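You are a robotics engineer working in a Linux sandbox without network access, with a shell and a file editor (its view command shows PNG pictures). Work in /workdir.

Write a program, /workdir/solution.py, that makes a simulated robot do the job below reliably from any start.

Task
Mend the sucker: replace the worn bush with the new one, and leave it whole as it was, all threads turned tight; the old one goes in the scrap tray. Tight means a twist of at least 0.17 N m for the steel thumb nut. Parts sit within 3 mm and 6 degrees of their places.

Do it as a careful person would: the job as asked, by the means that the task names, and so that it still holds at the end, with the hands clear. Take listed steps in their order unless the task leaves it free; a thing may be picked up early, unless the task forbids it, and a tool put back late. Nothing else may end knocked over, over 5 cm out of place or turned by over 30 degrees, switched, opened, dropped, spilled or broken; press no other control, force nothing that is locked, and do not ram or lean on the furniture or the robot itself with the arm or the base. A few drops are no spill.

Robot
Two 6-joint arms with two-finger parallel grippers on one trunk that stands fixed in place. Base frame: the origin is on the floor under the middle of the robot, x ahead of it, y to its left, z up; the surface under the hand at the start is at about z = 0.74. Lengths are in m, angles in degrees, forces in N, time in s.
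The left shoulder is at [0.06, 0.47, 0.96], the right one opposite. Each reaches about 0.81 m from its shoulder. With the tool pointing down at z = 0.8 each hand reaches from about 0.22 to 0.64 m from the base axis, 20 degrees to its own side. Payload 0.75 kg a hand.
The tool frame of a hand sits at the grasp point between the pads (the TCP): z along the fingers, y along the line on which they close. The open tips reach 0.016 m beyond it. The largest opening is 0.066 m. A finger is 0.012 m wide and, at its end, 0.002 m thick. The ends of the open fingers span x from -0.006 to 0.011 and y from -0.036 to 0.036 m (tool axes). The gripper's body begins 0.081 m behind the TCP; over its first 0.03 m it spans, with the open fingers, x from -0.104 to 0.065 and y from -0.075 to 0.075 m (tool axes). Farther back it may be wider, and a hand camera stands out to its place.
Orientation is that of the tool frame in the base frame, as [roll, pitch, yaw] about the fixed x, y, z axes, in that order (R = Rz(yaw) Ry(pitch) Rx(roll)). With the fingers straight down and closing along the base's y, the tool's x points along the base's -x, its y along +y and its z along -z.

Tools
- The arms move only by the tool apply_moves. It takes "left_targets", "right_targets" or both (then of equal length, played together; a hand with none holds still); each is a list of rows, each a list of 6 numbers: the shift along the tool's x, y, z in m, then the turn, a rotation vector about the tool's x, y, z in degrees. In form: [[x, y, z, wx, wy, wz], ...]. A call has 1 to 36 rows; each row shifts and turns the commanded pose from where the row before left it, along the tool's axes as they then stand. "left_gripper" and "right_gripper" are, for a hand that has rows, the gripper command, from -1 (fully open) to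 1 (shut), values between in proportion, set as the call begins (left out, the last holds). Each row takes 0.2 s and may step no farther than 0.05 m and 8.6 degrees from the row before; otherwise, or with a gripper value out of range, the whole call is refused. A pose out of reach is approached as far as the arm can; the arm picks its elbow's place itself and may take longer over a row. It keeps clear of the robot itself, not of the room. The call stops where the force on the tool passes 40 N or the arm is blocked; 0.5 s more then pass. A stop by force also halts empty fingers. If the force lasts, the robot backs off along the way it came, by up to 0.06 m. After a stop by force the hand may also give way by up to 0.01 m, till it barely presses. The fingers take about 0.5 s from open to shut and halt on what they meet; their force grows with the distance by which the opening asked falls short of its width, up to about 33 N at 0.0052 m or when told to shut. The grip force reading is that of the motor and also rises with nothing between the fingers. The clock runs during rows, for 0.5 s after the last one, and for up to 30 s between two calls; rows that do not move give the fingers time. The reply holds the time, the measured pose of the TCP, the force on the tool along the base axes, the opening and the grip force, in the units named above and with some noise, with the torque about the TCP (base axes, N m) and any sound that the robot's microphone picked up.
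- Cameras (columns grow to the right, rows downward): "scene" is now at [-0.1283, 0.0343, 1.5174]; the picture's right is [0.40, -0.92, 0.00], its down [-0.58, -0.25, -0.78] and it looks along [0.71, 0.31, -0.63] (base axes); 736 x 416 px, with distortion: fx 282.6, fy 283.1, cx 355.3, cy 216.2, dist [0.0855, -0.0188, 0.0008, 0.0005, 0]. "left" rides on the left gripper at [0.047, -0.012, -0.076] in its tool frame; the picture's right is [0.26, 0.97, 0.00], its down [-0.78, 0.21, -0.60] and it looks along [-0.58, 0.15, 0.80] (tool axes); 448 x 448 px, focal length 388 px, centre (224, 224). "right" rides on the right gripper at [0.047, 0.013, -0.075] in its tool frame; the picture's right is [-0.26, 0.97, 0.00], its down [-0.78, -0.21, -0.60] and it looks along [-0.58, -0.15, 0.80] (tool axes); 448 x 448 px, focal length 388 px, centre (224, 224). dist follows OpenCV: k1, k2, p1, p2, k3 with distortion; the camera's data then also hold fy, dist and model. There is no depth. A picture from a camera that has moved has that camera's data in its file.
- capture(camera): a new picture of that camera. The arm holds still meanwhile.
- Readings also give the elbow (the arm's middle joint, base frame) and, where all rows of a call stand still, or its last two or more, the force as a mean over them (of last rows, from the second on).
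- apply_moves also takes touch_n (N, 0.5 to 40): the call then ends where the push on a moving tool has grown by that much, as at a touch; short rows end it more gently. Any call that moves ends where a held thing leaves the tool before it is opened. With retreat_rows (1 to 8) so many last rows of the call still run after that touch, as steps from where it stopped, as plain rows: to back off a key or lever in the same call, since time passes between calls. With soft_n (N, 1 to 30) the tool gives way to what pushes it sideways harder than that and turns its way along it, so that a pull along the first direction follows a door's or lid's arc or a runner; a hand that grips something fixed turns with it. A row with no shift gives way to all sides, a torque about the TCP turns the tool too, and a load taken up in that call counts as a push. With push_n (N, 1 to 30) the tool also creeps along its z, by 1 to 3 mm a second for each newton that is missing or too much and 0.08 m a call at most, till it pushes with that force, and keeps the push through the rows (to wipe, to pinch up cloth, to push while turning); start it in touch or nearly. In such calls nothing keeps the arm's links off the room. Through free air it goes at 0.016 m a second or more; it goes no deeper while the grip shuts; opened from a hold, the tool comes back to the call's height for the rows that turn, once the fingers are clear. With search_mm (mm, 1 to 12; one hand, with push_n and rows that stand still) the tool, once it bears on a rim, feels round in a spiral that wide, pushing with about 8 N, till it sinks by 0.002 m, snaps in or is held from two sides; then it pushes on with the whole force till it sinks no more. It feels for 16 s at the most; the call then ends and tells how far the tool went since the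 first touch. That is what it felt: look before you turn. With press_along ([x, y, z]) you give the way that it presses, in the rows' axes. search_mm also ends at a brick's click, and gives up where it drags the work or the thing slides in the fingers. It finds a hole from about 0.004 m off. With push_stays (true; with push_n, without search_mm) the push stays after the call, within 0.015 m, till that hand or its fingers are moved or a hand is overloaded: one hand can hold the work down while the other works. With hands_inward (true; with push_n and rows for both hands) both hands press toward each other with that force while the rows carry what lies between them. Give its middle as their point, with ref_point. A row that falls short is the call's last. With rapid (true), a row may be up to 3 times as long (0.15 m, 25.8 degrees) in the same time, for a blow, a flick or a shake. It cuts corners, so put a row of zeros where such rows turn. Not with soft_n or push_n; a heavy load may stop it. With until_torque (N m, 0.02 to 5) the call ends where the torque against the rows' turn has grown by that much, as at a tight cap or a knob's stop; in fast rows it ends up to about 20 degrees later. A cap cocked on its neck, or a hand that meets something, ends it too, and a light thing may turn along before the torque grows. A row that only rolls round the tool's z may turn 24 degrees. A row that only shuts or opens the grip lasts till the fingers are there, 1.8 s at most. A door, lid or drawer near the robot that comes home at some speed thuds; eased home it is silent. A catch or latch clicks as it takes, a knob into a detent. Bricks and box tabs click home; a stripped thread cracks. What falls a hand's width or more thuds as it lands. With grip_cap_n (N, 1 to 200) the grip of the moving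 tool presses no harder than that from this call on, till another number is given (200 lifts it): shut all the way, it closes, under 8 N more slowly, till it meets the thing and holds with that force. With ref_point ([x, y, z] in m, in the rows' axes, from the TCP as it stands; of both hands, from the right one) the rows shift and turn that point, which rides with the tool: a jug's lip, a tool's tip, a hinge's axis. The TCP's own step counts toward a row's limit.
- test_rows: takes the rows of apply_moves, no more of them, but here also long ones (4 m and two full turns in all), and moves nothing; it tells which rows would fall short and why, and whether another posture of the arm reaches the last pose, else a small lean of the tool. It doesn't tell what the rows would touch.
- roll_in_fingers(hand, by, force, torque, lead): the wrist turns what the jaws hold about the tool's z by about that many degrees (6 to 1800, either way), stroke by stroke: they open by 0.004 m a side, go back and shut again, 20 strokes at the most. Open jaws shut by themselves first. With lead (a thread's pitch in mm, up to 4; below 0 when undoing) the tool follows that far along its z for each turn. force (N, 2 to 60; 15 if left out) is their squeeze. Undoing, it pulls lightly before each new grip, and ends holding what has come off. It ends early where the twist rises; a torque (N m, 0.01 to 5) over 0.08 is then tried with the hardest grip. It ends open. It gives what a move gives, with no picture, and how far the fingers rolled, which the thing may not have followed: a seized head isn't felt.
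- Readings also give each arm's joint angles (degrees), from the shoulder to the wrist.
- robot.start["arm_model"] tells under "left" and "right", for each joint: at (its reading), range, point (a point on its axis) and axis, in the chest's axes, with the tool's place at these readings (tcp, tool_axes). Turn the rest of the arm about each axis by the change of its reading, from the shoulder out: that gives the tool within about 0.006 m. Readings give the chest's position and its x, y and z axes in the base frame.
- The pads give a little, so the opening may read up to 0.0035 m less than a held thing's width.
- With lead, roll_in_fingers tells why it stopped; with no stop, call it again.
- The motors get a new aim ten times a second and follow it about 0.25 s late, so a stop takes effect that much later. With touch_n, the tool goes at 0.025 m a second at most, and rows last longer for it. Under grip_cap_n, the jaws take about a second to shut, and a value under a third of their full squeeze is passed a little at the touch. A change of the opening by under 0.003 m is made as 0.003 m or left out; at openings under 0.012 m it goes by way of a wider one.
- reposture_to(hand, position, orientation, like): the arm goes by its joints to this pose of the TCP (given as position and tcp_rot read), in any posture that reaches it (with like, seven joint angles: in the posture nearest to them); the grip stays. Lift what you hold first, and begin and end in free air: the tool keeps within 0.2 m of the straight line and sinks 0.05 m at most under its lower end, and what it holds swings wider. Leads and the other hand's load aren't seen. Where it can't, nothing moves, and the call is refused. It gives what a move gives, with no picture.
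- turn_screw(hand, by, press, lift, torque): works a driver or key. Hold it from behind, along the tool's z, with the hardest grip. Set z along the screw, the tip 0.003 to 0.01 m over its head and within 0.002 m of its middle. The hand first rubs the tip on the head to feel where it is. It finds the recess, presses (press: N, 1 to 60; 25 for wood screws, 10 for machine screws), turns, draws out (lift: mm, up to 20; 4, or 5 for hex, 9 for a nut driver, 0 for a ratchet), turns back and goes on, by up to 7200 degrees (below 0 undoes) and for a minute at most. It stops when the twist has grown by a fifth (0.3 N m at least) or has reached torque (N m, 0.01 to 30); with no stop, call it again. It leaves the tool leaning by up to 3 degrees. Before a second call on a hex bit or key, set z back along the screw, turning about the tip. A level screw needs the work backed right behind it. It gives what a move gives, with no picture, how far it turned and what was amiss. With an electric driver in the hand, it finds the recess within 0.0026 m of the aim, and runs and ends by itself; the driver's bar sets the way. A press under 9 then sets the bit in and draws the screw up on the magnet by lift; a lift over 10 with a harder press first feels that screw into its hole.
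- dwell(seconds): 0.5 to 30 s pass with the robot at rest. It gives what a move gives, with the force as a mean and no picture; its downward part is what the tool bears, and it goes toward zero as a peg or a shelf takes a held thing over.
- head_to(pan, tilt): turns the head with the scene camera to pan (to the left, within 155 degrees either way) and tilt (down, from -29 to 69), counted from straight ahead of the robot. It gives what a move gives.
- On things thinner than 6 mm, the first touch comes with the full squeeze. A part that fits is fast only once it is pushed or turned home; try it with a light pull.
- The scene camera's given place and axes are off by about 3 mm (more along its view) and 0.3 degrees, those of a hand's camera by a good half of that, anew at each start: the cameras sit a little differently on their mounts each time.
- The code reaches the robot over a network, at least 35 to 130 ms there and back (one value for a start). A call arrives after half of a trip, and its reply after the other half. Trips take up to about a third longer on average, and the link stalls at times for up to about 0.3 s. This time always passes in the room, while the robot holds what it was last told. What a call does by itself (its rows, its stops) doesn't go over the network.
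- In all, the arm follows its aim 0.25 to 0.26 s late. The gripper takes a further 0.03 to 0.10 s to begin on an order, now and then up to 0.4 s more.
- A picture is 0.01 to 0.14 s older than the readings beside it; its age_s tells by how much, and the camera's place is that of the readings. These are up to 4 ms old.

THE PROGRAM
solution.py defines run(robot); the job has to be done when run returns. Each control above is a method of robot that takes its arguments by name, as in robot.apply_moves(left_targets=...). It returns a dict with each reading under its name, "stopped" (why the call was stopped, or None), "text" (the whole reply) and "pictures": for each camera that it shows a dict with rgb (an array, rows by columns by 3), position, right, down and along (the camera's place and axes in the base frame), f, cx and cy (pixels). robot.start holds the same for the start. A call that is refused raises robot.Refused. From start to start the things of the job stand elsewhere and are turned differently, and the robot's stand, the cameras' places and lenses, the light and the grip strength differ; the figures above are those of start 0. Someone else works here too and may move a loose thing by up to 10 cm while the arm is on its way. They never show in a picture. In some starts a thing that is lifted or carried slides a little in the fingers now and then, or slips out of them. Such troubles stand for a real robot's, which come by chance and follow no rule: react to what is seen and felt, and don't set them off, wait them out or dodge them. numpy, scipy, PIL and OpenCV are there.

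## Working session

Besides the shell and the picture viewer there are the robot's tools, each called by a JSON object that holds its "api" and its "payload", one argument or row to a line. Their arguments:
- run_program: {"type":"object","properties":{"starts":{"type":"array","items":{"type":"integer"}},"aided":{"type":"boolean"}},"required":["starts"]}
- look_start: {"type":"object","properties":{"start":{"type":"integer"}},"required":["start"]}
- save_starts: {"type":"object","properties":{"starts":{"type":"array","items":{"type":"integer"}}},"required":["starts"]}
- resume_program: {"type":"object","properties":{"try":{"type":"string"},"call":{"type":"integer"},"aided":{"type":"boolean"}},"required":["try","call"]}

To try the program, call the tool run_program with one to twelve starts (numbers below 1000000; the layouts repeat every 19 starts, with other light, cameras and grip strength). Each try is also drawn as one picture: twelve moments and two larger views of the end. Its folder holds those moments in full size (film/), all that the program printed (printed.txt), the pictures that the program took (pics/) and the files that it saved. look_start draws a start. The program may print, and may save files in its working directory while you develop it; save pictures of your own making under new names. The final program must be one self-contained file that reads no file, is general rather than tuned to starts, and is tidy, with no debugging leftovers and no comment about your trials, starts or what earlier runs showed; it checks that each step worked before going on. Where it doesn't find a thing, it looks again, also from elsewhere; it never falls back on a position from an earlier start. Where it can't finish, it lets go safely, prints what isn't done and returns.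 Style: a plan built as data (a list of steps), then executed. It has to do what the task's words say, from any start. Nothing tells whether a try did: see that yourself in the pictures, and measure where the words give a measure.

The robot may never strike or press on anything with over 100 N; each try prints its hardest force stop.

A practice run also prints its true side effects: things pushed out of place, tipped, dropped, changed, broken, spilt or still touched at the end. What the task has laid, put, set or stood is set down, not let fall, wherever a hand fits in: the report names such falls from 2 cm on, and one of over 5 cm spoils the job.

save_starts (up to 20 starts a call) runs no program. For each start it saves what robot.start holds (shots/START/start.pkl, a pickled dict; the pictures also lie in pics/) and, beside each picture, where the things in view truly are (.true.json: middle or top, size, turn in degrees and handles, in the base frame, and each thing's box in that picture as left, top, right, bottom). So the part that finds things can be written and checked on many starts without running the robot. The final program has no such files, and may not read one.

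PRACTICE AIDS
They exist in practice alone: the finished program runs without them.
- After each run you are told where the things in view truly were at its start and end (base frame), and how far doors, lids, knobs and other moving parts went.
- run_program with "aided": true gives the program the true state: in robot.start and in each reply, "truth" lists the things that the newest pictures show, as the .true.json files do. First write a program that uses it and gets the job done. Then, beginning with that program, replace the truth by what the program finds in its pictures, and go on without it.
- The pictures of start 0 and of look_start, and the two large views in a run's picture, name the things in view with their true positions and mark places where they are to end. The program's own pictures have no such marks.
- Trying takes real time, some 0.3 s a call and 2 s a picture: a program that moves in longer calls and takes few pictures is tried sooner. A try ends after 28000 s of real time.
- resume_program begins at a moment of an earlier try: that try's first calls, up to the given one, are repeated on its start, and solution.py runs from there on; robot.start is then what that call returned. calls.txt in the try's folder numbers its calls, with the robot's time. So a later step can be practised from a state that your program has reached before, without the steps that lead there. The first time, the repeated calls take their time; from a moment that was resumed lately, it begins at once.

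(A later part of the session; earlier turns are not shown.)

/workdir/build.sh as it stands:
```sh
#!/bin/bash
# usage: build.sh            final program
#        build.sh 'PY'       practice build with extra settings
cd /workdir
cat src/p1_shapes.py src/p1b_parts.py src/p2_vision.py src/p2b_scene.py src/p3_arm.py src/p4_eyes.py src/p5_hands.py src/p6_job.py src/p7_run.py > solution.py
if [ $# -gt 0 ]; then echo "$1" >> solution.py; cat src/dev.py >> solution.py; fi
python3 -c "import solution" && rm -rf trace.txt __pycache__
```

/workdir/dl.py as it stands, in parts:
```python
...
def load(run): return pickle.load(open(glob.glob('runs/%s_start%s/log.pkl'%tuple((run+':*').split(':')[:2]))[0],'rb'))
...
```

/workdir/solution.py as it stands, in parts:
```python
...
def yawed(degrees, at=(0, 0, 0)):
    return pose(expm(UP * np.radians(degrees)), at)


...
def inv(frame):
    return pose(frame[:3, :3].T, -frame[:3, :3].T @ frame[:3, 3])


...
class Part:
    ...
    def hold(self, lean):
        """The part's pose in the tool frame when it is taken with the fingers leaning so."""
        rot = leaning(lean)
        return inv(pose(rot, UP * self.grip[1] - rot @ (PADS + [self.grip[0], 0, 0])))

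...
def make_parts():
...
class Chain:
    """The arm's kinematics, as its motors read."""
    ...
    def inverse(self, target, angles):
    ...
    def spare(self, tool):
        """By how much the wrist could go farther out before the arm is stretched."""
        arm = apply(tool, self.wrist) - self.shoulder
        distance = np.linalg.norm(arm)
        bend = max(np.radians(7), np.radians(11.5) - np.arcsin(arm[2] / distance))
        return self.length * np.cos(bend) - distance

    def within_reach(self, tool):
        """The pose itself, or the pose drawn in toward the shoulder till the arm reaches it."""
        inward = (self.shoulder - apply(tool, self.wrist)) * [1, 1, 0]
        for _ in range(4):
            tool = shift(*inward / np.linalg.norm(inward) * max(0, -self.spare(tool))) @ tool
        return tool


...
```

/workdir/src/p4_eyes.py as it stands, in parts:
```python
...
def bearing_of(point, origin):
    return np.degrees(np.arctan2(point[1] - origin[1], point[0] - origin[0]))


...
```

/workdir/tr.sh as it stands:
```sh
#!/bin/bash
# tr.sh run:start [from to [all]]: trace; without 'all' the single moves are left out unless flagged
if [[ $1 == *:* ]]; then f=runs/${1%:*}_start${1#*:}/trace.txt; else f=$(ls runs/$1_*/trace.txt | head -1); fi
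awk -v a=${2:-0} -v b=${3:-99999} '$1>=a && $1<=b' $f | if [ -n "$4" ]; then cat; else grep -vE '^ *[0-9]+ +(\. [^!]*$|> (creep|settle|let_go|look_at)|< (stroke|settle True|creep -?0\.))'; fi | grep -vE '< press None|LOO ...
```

```bash
cd /workdir && ./tr.sh 029:3 232 345 all | cut -c1-125 | head -130
```

```text
232 < locate first nut True 0.66/112 foot [-141.4 -70.1 -0.5] mid [-141.4 -70.2] tilt 0.7 | true [-141 -71] foot 0 tilt 0
232 == 5 @call 232 clock 311.6
232 ##### unscrew second nut
232 > reach_for second nut
232 < stance (13.12,-69.28,12)
233 pads [41.2 -2.9 92.6] hd -69 lag [-0.1 0.3 -0.9 -0.1 1.1 0.4] eff 2.5 w 38.4 g 0 F [22 -16 -1] Tz -0.01 tw 0.06 
234 < sight 0.57/319 corr [0.5 0.5 0.3] [0 0 -0]
234 < locate second nut True 0.57/113 foot [44.5 -0.5 69.1] mid [44.5 -0.4] tilt 0.9 | true [45 0] foot 68 tilt 0
235 pads [44.9 1.1 97.9] hd -69 lag [-0.2 -1.4 0.2 -0.1 0.6 0.1] eff -10.7 w 38.4 g 0 F [-22 17 -2] Tz 0.01 tw 0.02 
236 < sight 0.62/251 corr [0.1 0 0.1] [-0.1 0 -0]
236 < locate second nut True 0.59/113 foot [43.8 -0.8 70.2] mid [43.9 -0.7] tilt 0.9 | true [45 0] foot 68 tilt 0
236 > creep @[42 -1.4 91.1] force=3 near=1
237 pads [40.2 -4.6 79.1] hd -69 lag [-0.2 0.2 -0.1 0 0.4 0.1] eff 1.2 w 38.4 g 0 F [24 -19 -3] Tz 0.02 tw 0.07 
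237 < creep -0.25
237 > settle @[42 -1.4 91.1]
238 pads [36.8 -10.5 75.6] hd -69 lag [-0.3 0.4 -0.2 0 0.5 0.3] eff 3.2 w 38.4 g 0 F [25 -19 -3] Tz -0.01 tw 0.06 
239 pads [36.6 -11 75.6] hd -69 lag [-0.3 0.2 0 0 0.3 0.2] eff 1.2 w 38.4 g 0 F [25 -18 -3] Tz -0.01 tw 0.07 
240 pads [38.8 -10 78.2] hd -69 lag [-0.2 0 -0.4 0 1.1 0.2] eff 0.1 w 38.4 g 0 F [-9 6 -3] Tz 0.07 tw 0.07 
241 pads [39.6 -9.6 78.8] hd -70 lag [-0.1 -0.1 -0.6 0 0.9 0.2] eff -0.6 w 38.4 g 0 F [9 -7 -1] Tz 0.01 tw 0.06 
242 pads [39.2 -9.9 75.6] hd -70 lag [0 0.1 -0.5 0 0.8 0] eff 0.4 w 38.4 g 0 F [20 -16 -1] Tz -0.03 tw 0.02 
243 pads [45.4 0.6 85.3] hd -115 lag [0 -0.4 -0.5 0 0.7 0.5] eff -2.7 w 33.4 g 0 F [9 -8 -0] Tz -0.01 tw 0.06 
243 > creep @[43.1 -0.7 91.1] force=2 stride=2 near=2
244 pads [44.1 0.5 84.5] hd -115 lag [-0.1 -0.8 -0.6 0.2 0.9 -0] eff -6.2 w 33.4 g 0 F [9 -7 2] Tz 0.02 tw 0.05 
245 pads [43.1 1 82.6] hd -115 lag [-0.1 -1.1 -0.3 -0.1 0.5 -0.1] eff -8.3 w 33.4 g 0 F [1 0 2] Tz -0.02 tw 0.00 
246 pads [43.6 0.6 82.3] hd -115 lag [-0.1 -1.4 -0.1 -0.2 0.6 -0.2] eff -10.5 w 33.4 g 0 F [-8 7 4] Tz -0.01 tw -0.02 
247 pads [42.6 -1 76.9] hd -115 lag [-0.1 -1.3 -0.1 -0.1 0.7 0.1] eff -9.4 w 33.4 g 0 F [-17 13 0] Tz -0.01 tw -0.01 
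247 < creep -2.42
247 > settle @[43.1 -0.7 91.1] tries=4
248 pads [44.2 0.7 76.9] hd -115 lag [-0.1 -1.1 -0.3 -0.4 0.6 0.2] eff -8.3 w 33.6 g 1 F [12 -8 5] Tz -0.03 tw 0.02 
249 pads [44.9 1.3 82.7] hd -115 lag [0 0 -1.2 0 1.2 0.1] eff 0.3 w 33.4 g 0 F [12 -9 -0] Tz -0.02 tw 0.02 
249 > creep @[43.1 -0.7 91.1] force=2 stride=2 near=2
250 pads [42.3 -0.7 76.5] hd -115 lag [0 -0.5 -1.2 0.2 0.8 0.2] eff -4.0 w 33.1 g 0 F [20 -14 5] Tz -0.03 tw 0.03 
250 < creep -2.81
250 > settle @[43.1 -0.7 91.1] tries=4
251 pads [42.3 -0.7 76.6] hd -115 lag [0 -0.6 -1.1 -0.1 1 0.2] eff -4.4 w 33.3 g 0 F [5 -3 3] Tz 0.0 tw 0.01 
252 pads [42.4 -0.6 76.6] hd -115 lag [0 -0.6 -1.1 -0.5 1.1 0.1] eff -4.4 w 33.3 g 0 F [3 -2 1] Tz 0.01 tw -0.01 
253 pads [42.3 -0.3 76.6] hd -114 lag [-0.2 -0.8 -0.5 -0.4 0.6 0.2] eff -6.3 w 33.4 g 0 F [20 -13 5] Tz -0.06 tw 0.01 
254 pads [42.3 -0.4 76.8] hd -114 lag [-0.3 -0.8 -0.6 -0.6 1.1 0.1] eff -6.3 w 33.6 g 0 F [2 -1 3] Tz -0.06 tw -0.01 
255 pads [42 -1.5 77] hd -114 lag [0 -0.1 0.1 0 0.3 0.1] eff -0.4 w 33.4 g 0 F [21 -16 -3] Tz -0.02 tw 0.02 
255 > settle @[43.1 -0.7 91.1] tries=4
256 pads [43.1 -0.2 77.8] hd -114 lag [0 0 -0.2 -0.3 0.8 0] eff 0.1 w 33.4 g 0 F [19 -14 -2] Tz -0.01 tw 0.02 
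257 pads [44.3 0.1 79.5] hd -114 lag [0 -0.1 -0.3 -0.5 1 0] eff -0.6 w 33.4 g 0 F [-10 6 -4] Tz -0.01 tw -0.03 
258 pads [44.1 0 79.1] hd -114 lag [0 0.1 -0.1 0 0.1 -0] eff 0.7 w 33.4 g 0 F [22 -16 -3] Tz 0.03 tw 0.05 
260 pads [31.5 -8.7 78.9] hd -44 lag [0 0 0 0.1 0 0.1] eff 0.1 w 0.0 g 23 F [18 -14 3] Tz -0.08 tw 0.01 
261 pads [43.9 0.9 83.2] hd -115 lag [-0.1 -0.5 0.3 -0.2 0.1 0.3] eff -3.9 w 33.0 g 0 F [-6 5 -0] Tz -0.04 tw 0.03 
261 > creep @[43.1 -0.7 91.3] force=2 stride=2 near=2
262 pads [44.7 1.7 83.4] hd -115 lag [-0.2 -0.9 0.2 0 -0.1 -0] eff -6.8 w 33.0 g 0 F [5 -3 2] Tz -0.04 tw 0.03 
263 pads [42.7 0.4 79] hd -115 lag [-0.2 -0.9 0.2 0 -0.2 -0.1] eff -6.7 w 33.0 g 0 F [-16 12 -0] Tz 0.07 tw 0.04 
263 < creep -0.57
263 > settle @[43.1 -0.7 91.3] tries=4
264 pads [43.3 0 78.4] hd -115 lag [-0.2 -0.6 -0.3 -0.4 0.5 -0.1] eff -4.5 w 33.0 g 0 F [-20 16 0] Tz -0.03 tw -0.03 
265 pads [45.6 0.2 77.1] hd -115 lag [-0.2 -0.4 -0.4 -0.3 0.4 -0] eff -2.7 w 33.0 g 0 F [8 -5 5] Tz -0.09 tw -0.02 
266 pads [46.2 1 78.7] hd -115 lag [0 0 -0.3 0 0.1 0] eff -0.1 w 33.0 g 0 F [12 -9 0] Tz -0.04 tw 0.02 
267 pads [44.4 -0.3 77.5] hd -25 lag [0 0 -0.2 -0.3 0.5 -1.2] eff 0.3 w 23.0 g 33 F [11 -8 2] Tz -0.05 tw -0.15 
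268 pads [49.8 -5 77] hd -115 lag [0.6 0.3 -0.2 0 0.3 0.9] eff 2.5 w 33.1 g 1 F [18 -16 -1] Tz -0.01 tw 0.06 
268 > settle @[43.1 -0.7 91.6] tries=4
269 pads [49.5 -4.4 77.2] hd -116 lag [0.6 0.4 -0.4 0 0.7 0.3] eff 3.1 w 33.0 g 0 F [1 -2 -2] Tz 0.05 tw 0.03 
270 pads [47.9 -0.9 77.5] hd -116 lag [0.4 0.3 -0.2 0 0.3 -0.1] eff 2.4 w 33.0 g 0 F [19 -15 -2] Tz -0.03 tw -0.00 
271 pads [45.2 1.5 77.1] hd -116 lag [0.2 0.1 0.2 0.3 -0.2 -0.1] eff 0.9 w 32.8 g 0 F [1 -1 -2] Tz 0.06 tw 0.03 
272 pads [45.1 0.7 77.4] hd -116 lag [0.1 0 -0.1 -0.1 0.3 0.1] eff 0.1 w 33.0 g 0 F [-12 9 -3] Tz 0.06 tw 0.02 
273 pads [44.4 -0.4 76.7] hd -25 lag [0.2 0 0.1 -0.5 0.4 -0.5] eff -0.3 w 23.0 g 33 F [-2 2 0] Tz -0.1 tw -0.13 
274 pads [45.5 -1.1 81.5] hd -115 lag [0.1 -0.4 0.4 -0.2 0 0.5] eff -2.7 w 33.0 g 0 F [-1 0 -1] Tz -0.01 tw 0.04 
275 pads [44.8 0.9 83.1] hd -25 lag [0 -0.3 0 -0.4 0.1 -0.7] eff -2.0 w 22.4 g 33 F [18 -14 3] Tz -0.06 tw -0.09 
276 pads [45 0.1 84.4] hd -115 lag [0 -0.4 0 -0.1 0.3 0.4] eff -3.0 w 33.4 g 0 F [-16 11 -2] Tz 0.04 tw 0.04 
276 > creep @[43.1 -0.7 92.1] force=2 stride=2 near=2
277 pads [43.7 0.3 82.5] hd -115 lag [0 -0.8 0.1 -0.1 0.2 0] eff -6.3 w 33.4 g 0 F [-9 6 2] Tz -0.04 tw 0.00 
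278 pads [44.8 0.9 82.3] hd -115 lag [0 -1.1 0.3 -0.2 0 0] eff -8.3 w 33.4 g 0 F [-9 7 1] Tz 0.0 tw -0.02 
278 < creep 1.96
278 > settle @[43.1 -0.7 92.1] tries=4
279 pads [43.9 -0.5 77.5] hd -115 lag [0 0.1 0.6 0.1 -0.4 0.1] eff 1.0 w 33.4 g 0 F [23 -16 -2] Tz 0.02 tw 0.06 
280 pads [44.2 -1 78.4] hd -25 lag [0.2 0 0.7 -0.5 -0.3 -1] eff 0.3 w 22.7 g 33 F [23 -17 0] Tz -0.08 tw -0.15 
281 pads [45.4 -0.5 84.1] hd -115 lag [0.1 -0.5 0.3 -0.1 0.1 0.5] eff -3.6 w 32.8 g 0 F [4 -2 0] Tz -0.05 tw 0.02 
281 > creep @[43.1 -0.7 92.3] force=2 stride=2 near=2
282 pads [44.7 -0.7 83.9] hd -115 lag [0.1 -1 0.4 0 0.2 0.1] eff -7.4 w 32.8 g 0 F [-19 13 -1] Tz 0.04 tw 0.03 
283 pads [43.8 0.1 82.1] hd -115 lag [0.1 -1.1 0.2 0.1 0.2 0] eff -8.2 w 32.8 g 0 F [-10 9 2] Tz 0.02 tw 0.03 
283 < creep 1.52
283 > settle @[43.1 -0.7 92.3] tries=4
284 pads [43.5 -0.6 82.3] hd -115 lag [0 0 0 -0.1 0.3 0] eff -0.1 w 32.8 g 0 F [10 -8 0] Tz 0.01 tw 0.05 
285 pads [43.8 -0.9 81.9] hd -25 lag [0.1 -0.2 0.5 -0.2 -0.2 -0.7] eff -1.5 w 22.4 g 34 F [22 -16 2] Tz -0.05 tw -0.07 
286 pads [45.4 -0.2 86.1] hd -115 lag [0 -0.6 0.2 -0.1 0.3 0.4] eff -4.6 w 33.4 g 0 F [-7 5 -1] Tz -0.01 tw 0.03 
286 > creep @[43.1 -0.7 92.6] force=2 stride=2 near=2
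287 pads [45.8 0.4 86.2] hd -115 lag [0.1 -1 0.3 -0.1 0.1 0.5] eff -7.1 w 33.4 g 0 F [-1 0 2] Tz -0.02 tw 0.05 
288 pads [43.7 -1.1 81.9] hd -115 lag [0.1 -1 0.3 0 0.1 -0] eff -7.2 w 33.4 g 0 F [-8 6 2] Tz -0.02 tw 0.01 
288 < creep 1.08
288 > settle @[43.1 -0.7 92.6] tries=4
289 pads [44.6 0.3 82.6] hd -115 lag [0.1 -0.6 -0.4 0.1 0.8 -0.1] eff -4.7 w 33.4 g 0 F [-21 15 1] Tz 0.08 tw 0.02 
290 pads [44.3 0.2 79.8] hd -115 lag [0 0.2 0.2 -0.1 -0.2 0.1] eff 1.4 w 33.4 g 0 F [22 -16 -2] Tz -0.01 tw 0.04 
291 pads [43.8 -0.8 80.1] hd -25 lag [0.2 0.1 0.2 -0.5 0 -0.9] eff 0.9 w 22.7 g 32 F [0 -1 0] Tz -0.04 tw -0.12 
292 pads [45.3 -1.5 79.8] hd -115 lag [0.1 0.1 0 -0.1 0.3 0.1] eff 0.7 w 32.6 g 0 F [8 -5 -1] Tz -0.03 tw 0.02 
293 pads [44.6 -0.1 80.9] hd -25 lag [0.1 0 0.1 -0.4 0.1 -0.7] eff -0.2 w 22.9 g 33 F [-3 2 0] Tz 0.04 tw -0.07 
294 pads [45 -0.7 79.8] hd -115 lag [0 0.1 0.1 -0.1 0.1 0.3] eff 0.6 w 32.8 g 0 F [4 -2 -3] Tz 0.05 tw 0.06 
295 pads [44.4 0.1 80.2] hd -25 lag [0 -0.2 0.7 -0.3 -0.5 -0.8] eff -1.6 w 22.9 g 33 F [6 -5 -0] Tz -0.04 tw -0.14 
296 pads [45.3 -1.1 80.3] hd -115 lag [0.1 -0.3 0.7 -0.1 -0.4 0.4] eff -1.9 w 33.0 g 0 F [20 -15 -1] Tz -0.04 tw 0.03 
297 pads [44.5 0 82.2] hd -25 lag [0 -0.2 0.3 -0.3 -0.1 -1.3] eff -1.6 w 22.7 g 33 F [21 -15 2] Tz -0.05 tw -0.13 
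298 pads [45.5 -0.6 82.8] hd -115 lag [0.1 -0.2 0.3 -0.1 0 0.5] eff -1.7 w 32.6 g 0 F [2 -2 -3] Tz 0.03 tw 0.05 
299 pads [44.3 0.1 83.4] hd -25 lag [0 -0.2 0.2 -0.2 0.2 -1.1] eff -1.7 w 22.6 g 33 F [11 -7 2] Tz -0.03 tw -0.10 
300 pads [44.4 -0.1 83.1] hd -114 lag [0 -0.2 0.2 -0.2 0.2 0.5] eff -1.5 w 32.6 g 0 F [14 -10 -0] Tz 0.01 tw 0.08 
301 pads [44.1 -0.7 81.8] hd -25 lag [0 -0.2 0.5 -0.3 0 -1.3] eff -1.7 w 22.7 g 33 F [4 -4 -0] Tz 0.0 tw -0.14 
302 pads [44.7 -1.3 81.8] hd -115 lag [0.1 -0.2 0.5 -0.2 0 0.4] eff -1.6 w 32.6 g 0 F [7 -6 -2] Tz 0.01 tw 0.04 
303 pads [44.4 -0.2 82.9] hd -25 lag [0.1 -0.2 0.3 -0.4 0 -0.9] eff -1.7 w 22.7 g 33 F [-7 6 0] Tz -0.01 tw -0.10 
304 pads [44.1 -2.1 80.9] hd -69 lag [0.1 -0.2 0.8 -0.1 0 0.1] eff -1.8 w 32.6 g 0 F [8 -6 -2] Tz 0.02 tw 0.06 
305 < sight 0.49/159 corr [-1 -0.3 -0.1] [0 0.1 -0]
305 < locate second nut True 0.59/113 foot [46.7 0 69.9] mid [46.5 -0] tilt 2.1 | true [45 0] foot 71 tilt 0
305 STEP RAISED the second nut does not turn
305 > recover
307 pads [45.3 -3.1 80.8] hd -69 lag [0 0 0 0.2 -0.1 0] eff 0.3 w 47.7 g 0 F [15 -12 -1] Tz -0.02 tw 0.00 
308 pads [47.1 -1.8 166.7] hd -69 lag [0.1 -1.1 0.6 0.3 -0.1 -0.1] eff -8.0 w 47.7 g 0 F [-20 16 -3] Tz -0.02 tw -0.02 
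308 ##### unscrew second nut
308 > reach_for second nut
308 < stance (13.25,-64.28,12)
309 pads [41 -2.6 84.5] hd -64 lag [-0.2 0.9 -0.1 -0.2 0 -0] eff 6.4 w 38.7 g 0 F [26 -19 -2] Tz -0.03 tw 0.03 
310 < sight 0.47/214 corr [-0.2 0.1 0.1] [0 0.1 -0.1]
310 < locate second nut True 0.59/113 foot [46.9 0.3 69.6] mid [46.7 0.1] tilt 3.0 | true [45 0] foot 71 tilt 0
311 pads [49.7 1.8 102.4] hd -64 lag [-0.1 -1 0.5 -0.1 -0.1 -0.3] eff -7.3 w 38.7 g 0 F [-23 17 -1] Tz 0.0 tw -0.02 
312 < sight 0.59/102 corr [0.2 0.4 -0.2] [0 -0.1 -0]
312 < locate second nut True 0.51/112 foot [46 0.4 69.2] mid [45.7 0.1] tilt 3.1 | true [45 0] foot 71 tilt 0
312 > creep @[43.8 -0.8 90] force=3 near=1
313 pads [44.3 -4.8 82.1] hd -64 lag [0 0.6 0.3 -0.2 -0.3 0] eff 4.6 w 38.7 g 0 F [26 -20 -3] Tz -0.02 tw 0.02 
314 pads [43 -7 79] hd -64 lag [0.1 1 -0.6 -0.2 0.5 0.4] eff 7.5 w 38.7 g 0 F [27 -20 -3] Tz 0.0 tw 0.04 
314 < creep 0.75
314 > settle @[43.8 -0.8 90]
315 pads [39.3 -9.1 77.5] hd -64 lag [0 0.9 -0.4 0 0.1 -0] eff 6.7 w 38.7 g 0 F [27 -19 -4] Tz -0.03 tw 0.02 
316 pads [38.9 -6.5 77] hd -64 lag [-0.1 0.9 -0.5 -0.2 0.4 0.2] eff 6.5 w 38.7 g 0 F [18 -13 -4] Tz -0.05 tw 0.03 
317 pads [40.2 -5.5 75.5] hd -64 lag [-0.1 0.8 -0.2 -0.4 0.1 0.3] eff 5.8 w 38.7 g 0 F [20 -15 -3] Tz -0.04 tw 0.04 
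318 pads [41.3 -5.3 76] hd -64 lag [-0.2 0.5 0.1 -0.3 0.7 0.1] eff 3.6 w 38.7 g 0 F [-2 2 -5] Tz 0.01 tw 0.05 
319 pads [43.8 -2.9 76.4] hd -64 lag [-0.2 0.4 0.1 -0.1 0.4 0] eff 3.1 w 38.7 g 0 F [2 0 -3] Tz -0.05 tw 0.01 
320 pads [48 -2.8 77.6] hd -105 lag [0.3 0.1 -0.2 0 0.3 0.3] eff 1.0 w 32.6 g 1 F [10 -9 -2] Tz 0.0 tw 0.03 
320 > settle @[43.2 -0.8 90] tries=4
321 pads [48 -2.8 76.6] hd -105 lag [0.5 0.1 0 0.5 0.1 0.2] eff 1.0 w 32.6 g 0 F [-2 0 -2] Tz 0.07 tw 0.05 
322 pads [48.1 -3.1 76.4] hd -106 lag [0.8 0.2 -0.1 0.3 0.1 0.2] eff 1.2 w 32.6 g 0 F [0 -1 -2] Tz 0.06 tw 0.02 
```

```bash
cd /workdir && ./build.sh && cat > t20.py <<'E'
import pickle, numpy as np
from solution import *
st=pickle.load(open('shots/0/start.pkl','rb'))
c=Chain(st,'left'); print(c.length,c.shoulder,c.wrist); print(np.round(c.axes,2))
parts=make_parts()
def row(name,xy,z,heading=None):
    out=[]
    for lean in range(0,28,3):
        p=parts[name]; rad=bearing_of(np.r_[xy,0],c.shoulder)
        t=yawed(rad if heading is None else heading,[*xy,z])@inv(p.hold(lean))
        a=np.degrees(c.inverse(c.within_reach(t),c.home))
        out.append(f'{c.spare(t):4.0f}/{a[2]:3.0f}/{a[4]:3.0f}')
    print(name[:6],xy,heading,' '.join(out))
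for y in (170,120):
    row('first nut',(540,y+45),808,-80); row('second nut',(540,y-45),808,-70); row('second nut',(540,y-45),808,-55); row('cup',(540,y),850); row('new bush',(540,y),778); row('plate',(540,y),800,-90)
row('second nut',(590,175),808,-70);row('second nut',(612,223),808,-40)
row('new bush',(333,271),740); row('first nut',(430,230),740)
E
python3 t20.py; python3 - <<'E'
import json,glob,numpy as np
for k in range(19):
    t=json.load(open(glob.glob(f'/workdir/shots/{k}/pics/*scene*.true.json')[0]))
    t=t if isinstance(t,list) else t.get('things',t)
    b=[x for x in t if x['name']=='new bush']
    print(k,[ (np.round(np.array(x['centre'][:2])*1000), round(np.hypot(x['centre'][0]-.06,x['centre'][1]-.47)*1000)) for x in b if 'centre' in x],end='; ')
E
```

```text
605.8088322018768 [ 60.1 470.2 960. ] [-8.36648739e-02  4.15591128e-02 -1.99825252e+02]
[[ 0.    0.   -1.  ]
 [ 0.5   0.87  0.  ]
 [ 0.5   0.87  0.  ]
 [-0.86  0.5   0.07]
 [ 0.5   0.87 -0.  ]
 [ 0.01 -0.01  1.  ]]
first  (540, 215) -80   53/ 62/ 72   60/ 65/ 69   66/ 67/ 66   73/ 70/ 63   79/ 72/ 60   86/ 75/ 57   92/ 77/ 55   98/ 79/ 53  103/ 81/ 51  109/ 82/ 50
second (540, 125) -70    6/ 32/ 86   15/ 40/ 80   24/ 46/ 74   33/ 52/ 69   42/ 56/ 64   51/ 61/ 60   59/ 64/ 56   68/ 68/ 52   76/ 71/ 48   84/ 74/ 45
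second (540, 125) -55    6/ 32/ 86   16/ 41/ 79   26/ 48/ 73   37/ 54/ 67   47/ 59/ 61   58/ 64/ 56   68/ 68/ 51   78/ 72/ 46   88/ 75/ 42   97/ 79/ 37
cup (540, 170) None   22/ 45/ 84   33/ 52/ 78   44/ 57/ 72   55/ 62/ 67   66/ 67/ 62   77/ 71/ 56   88/ 75/ 51   99/ 79/ 46  110/ 83/ 41  121/ 86/ 36
new bu (540, 170) None   31/ 51/ 75   42/ 57/ 69   53/ 62/ 63   64/ 66/ 58   75/ 71/ 53   86/ 75/ 47   97/ 79/ 42  107/ 82/ 37  117/ 86/ 32  127/ 89/ 27
plate (540, 170) -90   31/ 51/ 76   37/ 54/ 73   42/ 57/ 70   48/ 59/ 67   53/ 62/ 65   59/ 64/ 62   64/ 66/ 60   69/ 68/ 59   73/ 70/ 57   77/ 72/ 56
first  (540, 165) -80   28/ 49/ 78   35/ 53/ 74   43/ 57/ 70   50/ 60/ 67   57/ 63/ 63   64/ 66/ 60   71/ 69/ 57   78/ 72/ 55   84/ 74/ 52   90/ 76/ 50
second (540, 75) -70  -25/ 25/ 90  -15/ 25/ 87   -6/ 25/ 84    4/ 30/ 79   13/ 39/ 72   22/ 45/ 66   32/ 51/ 61   40/ 56/ 56   49/ 60/ 52   58/ 64/ 48
second (540, 75) -55  -25/ 25/ 90  -14/ 25/ 87   -3/ 25/ 84    7/ 34/ 76   18/ 42/ 69   28/ 49/ 63   39/ 55/ 57   49/ 60/ 51   59/ 64/ 46   69/ 68/ 41
cup (540, 120) None   -6/ 25/ 94    5/ 32/ 88   16/ 41/ 80   27/ 49/ 73   38/ 55/ 67   50/ 60/ 62   61/ 65/ 56   72/ 69/ 51   82/ 73/ 45   93/ 77/ 40
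new bu (540, 120) None    3/ 30/ 85   14/ 40/ 77   25/ 47/ 70   36/ 54/ 64   47/ 59/ 58   58/ 64/ 53   69/ 68/ 47   79/ 72/ 42   89/ 76/ 37   99/ 80/ 31
plate (540, 120) -90    3/ 29/ 86    9/ 36/ 81   16/ 41/ 77   22/ 45/ 73   28/ 49/ 70   34/ 52/ 67   40/ 55/ 64   46/ 58/ 62   50/ 61/ 59   55/ 63/ 58
second (590, 175) -70  -10/ 25/ 90   -1/ 25/ 87    7/ 34/ 81   15/ 41/ 75   23/ 46/ 70   31/ 51/ 66   39/ 55/ 62   47/ 59/ 58   54/ 62/ 55   61/ 65/ 52
second (612, 223) -40   -8/ 25/ 90    3/ 29/ 85   13/ 39/ 77   24/ 47/ 70   35/ 53/ 64   45/ 58/ 59   56/ 63/ 53   66/ 67/ 48   76/ 71/ 43   86/ 75/ 38
new bu (333, 271) None  257/123/ 35  268/125/ 31  279/128/ 26  290/130/ 22  300/133/ 17  310/135/ 13  319/137/  8  328/140/  3  336/142/ -2  343/144/ -7
first  (430, 230) None  152/ 98/ 46  163/101/ 42  174/104/ 37  185/106/ 33  195/109/ 28  205/112/ 23  214/114/ 18  223/117/ 13  231/119/  8  239/122/  3
0 [(array([333., 271.]), 338)]; 1 [(array([515.,  53.]), 617)]; 2 [(array([337., 218.]), 374)]; 3 [(array([574., 238.]), 564)]; 4 [(array([662., 236.]), 646)]; 5 [(array([608., 408.]), 551)]; 6 [(array([599., 261.]), 578)]; 7 []; 8 [(array([472., 100.]), 554)]; 9 [(array([372., 324.]), 344)]; 10 [(array([644., 201.]), 643)]; 11 [(array([601., 119.]), 645)]; 12 [(array([555., 252.]), 541)]; 13 [(array([492., 171.]), 525)]; 14 [(array([331., 201.]), 382)]; 15 [(array([605., 106.]), 655)]; 16 [(array([457., 131.]), 522)]; 17 [(array([621.,  75.]), 686)]; 18 [(array([609., 305.]), 573)]; 
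```

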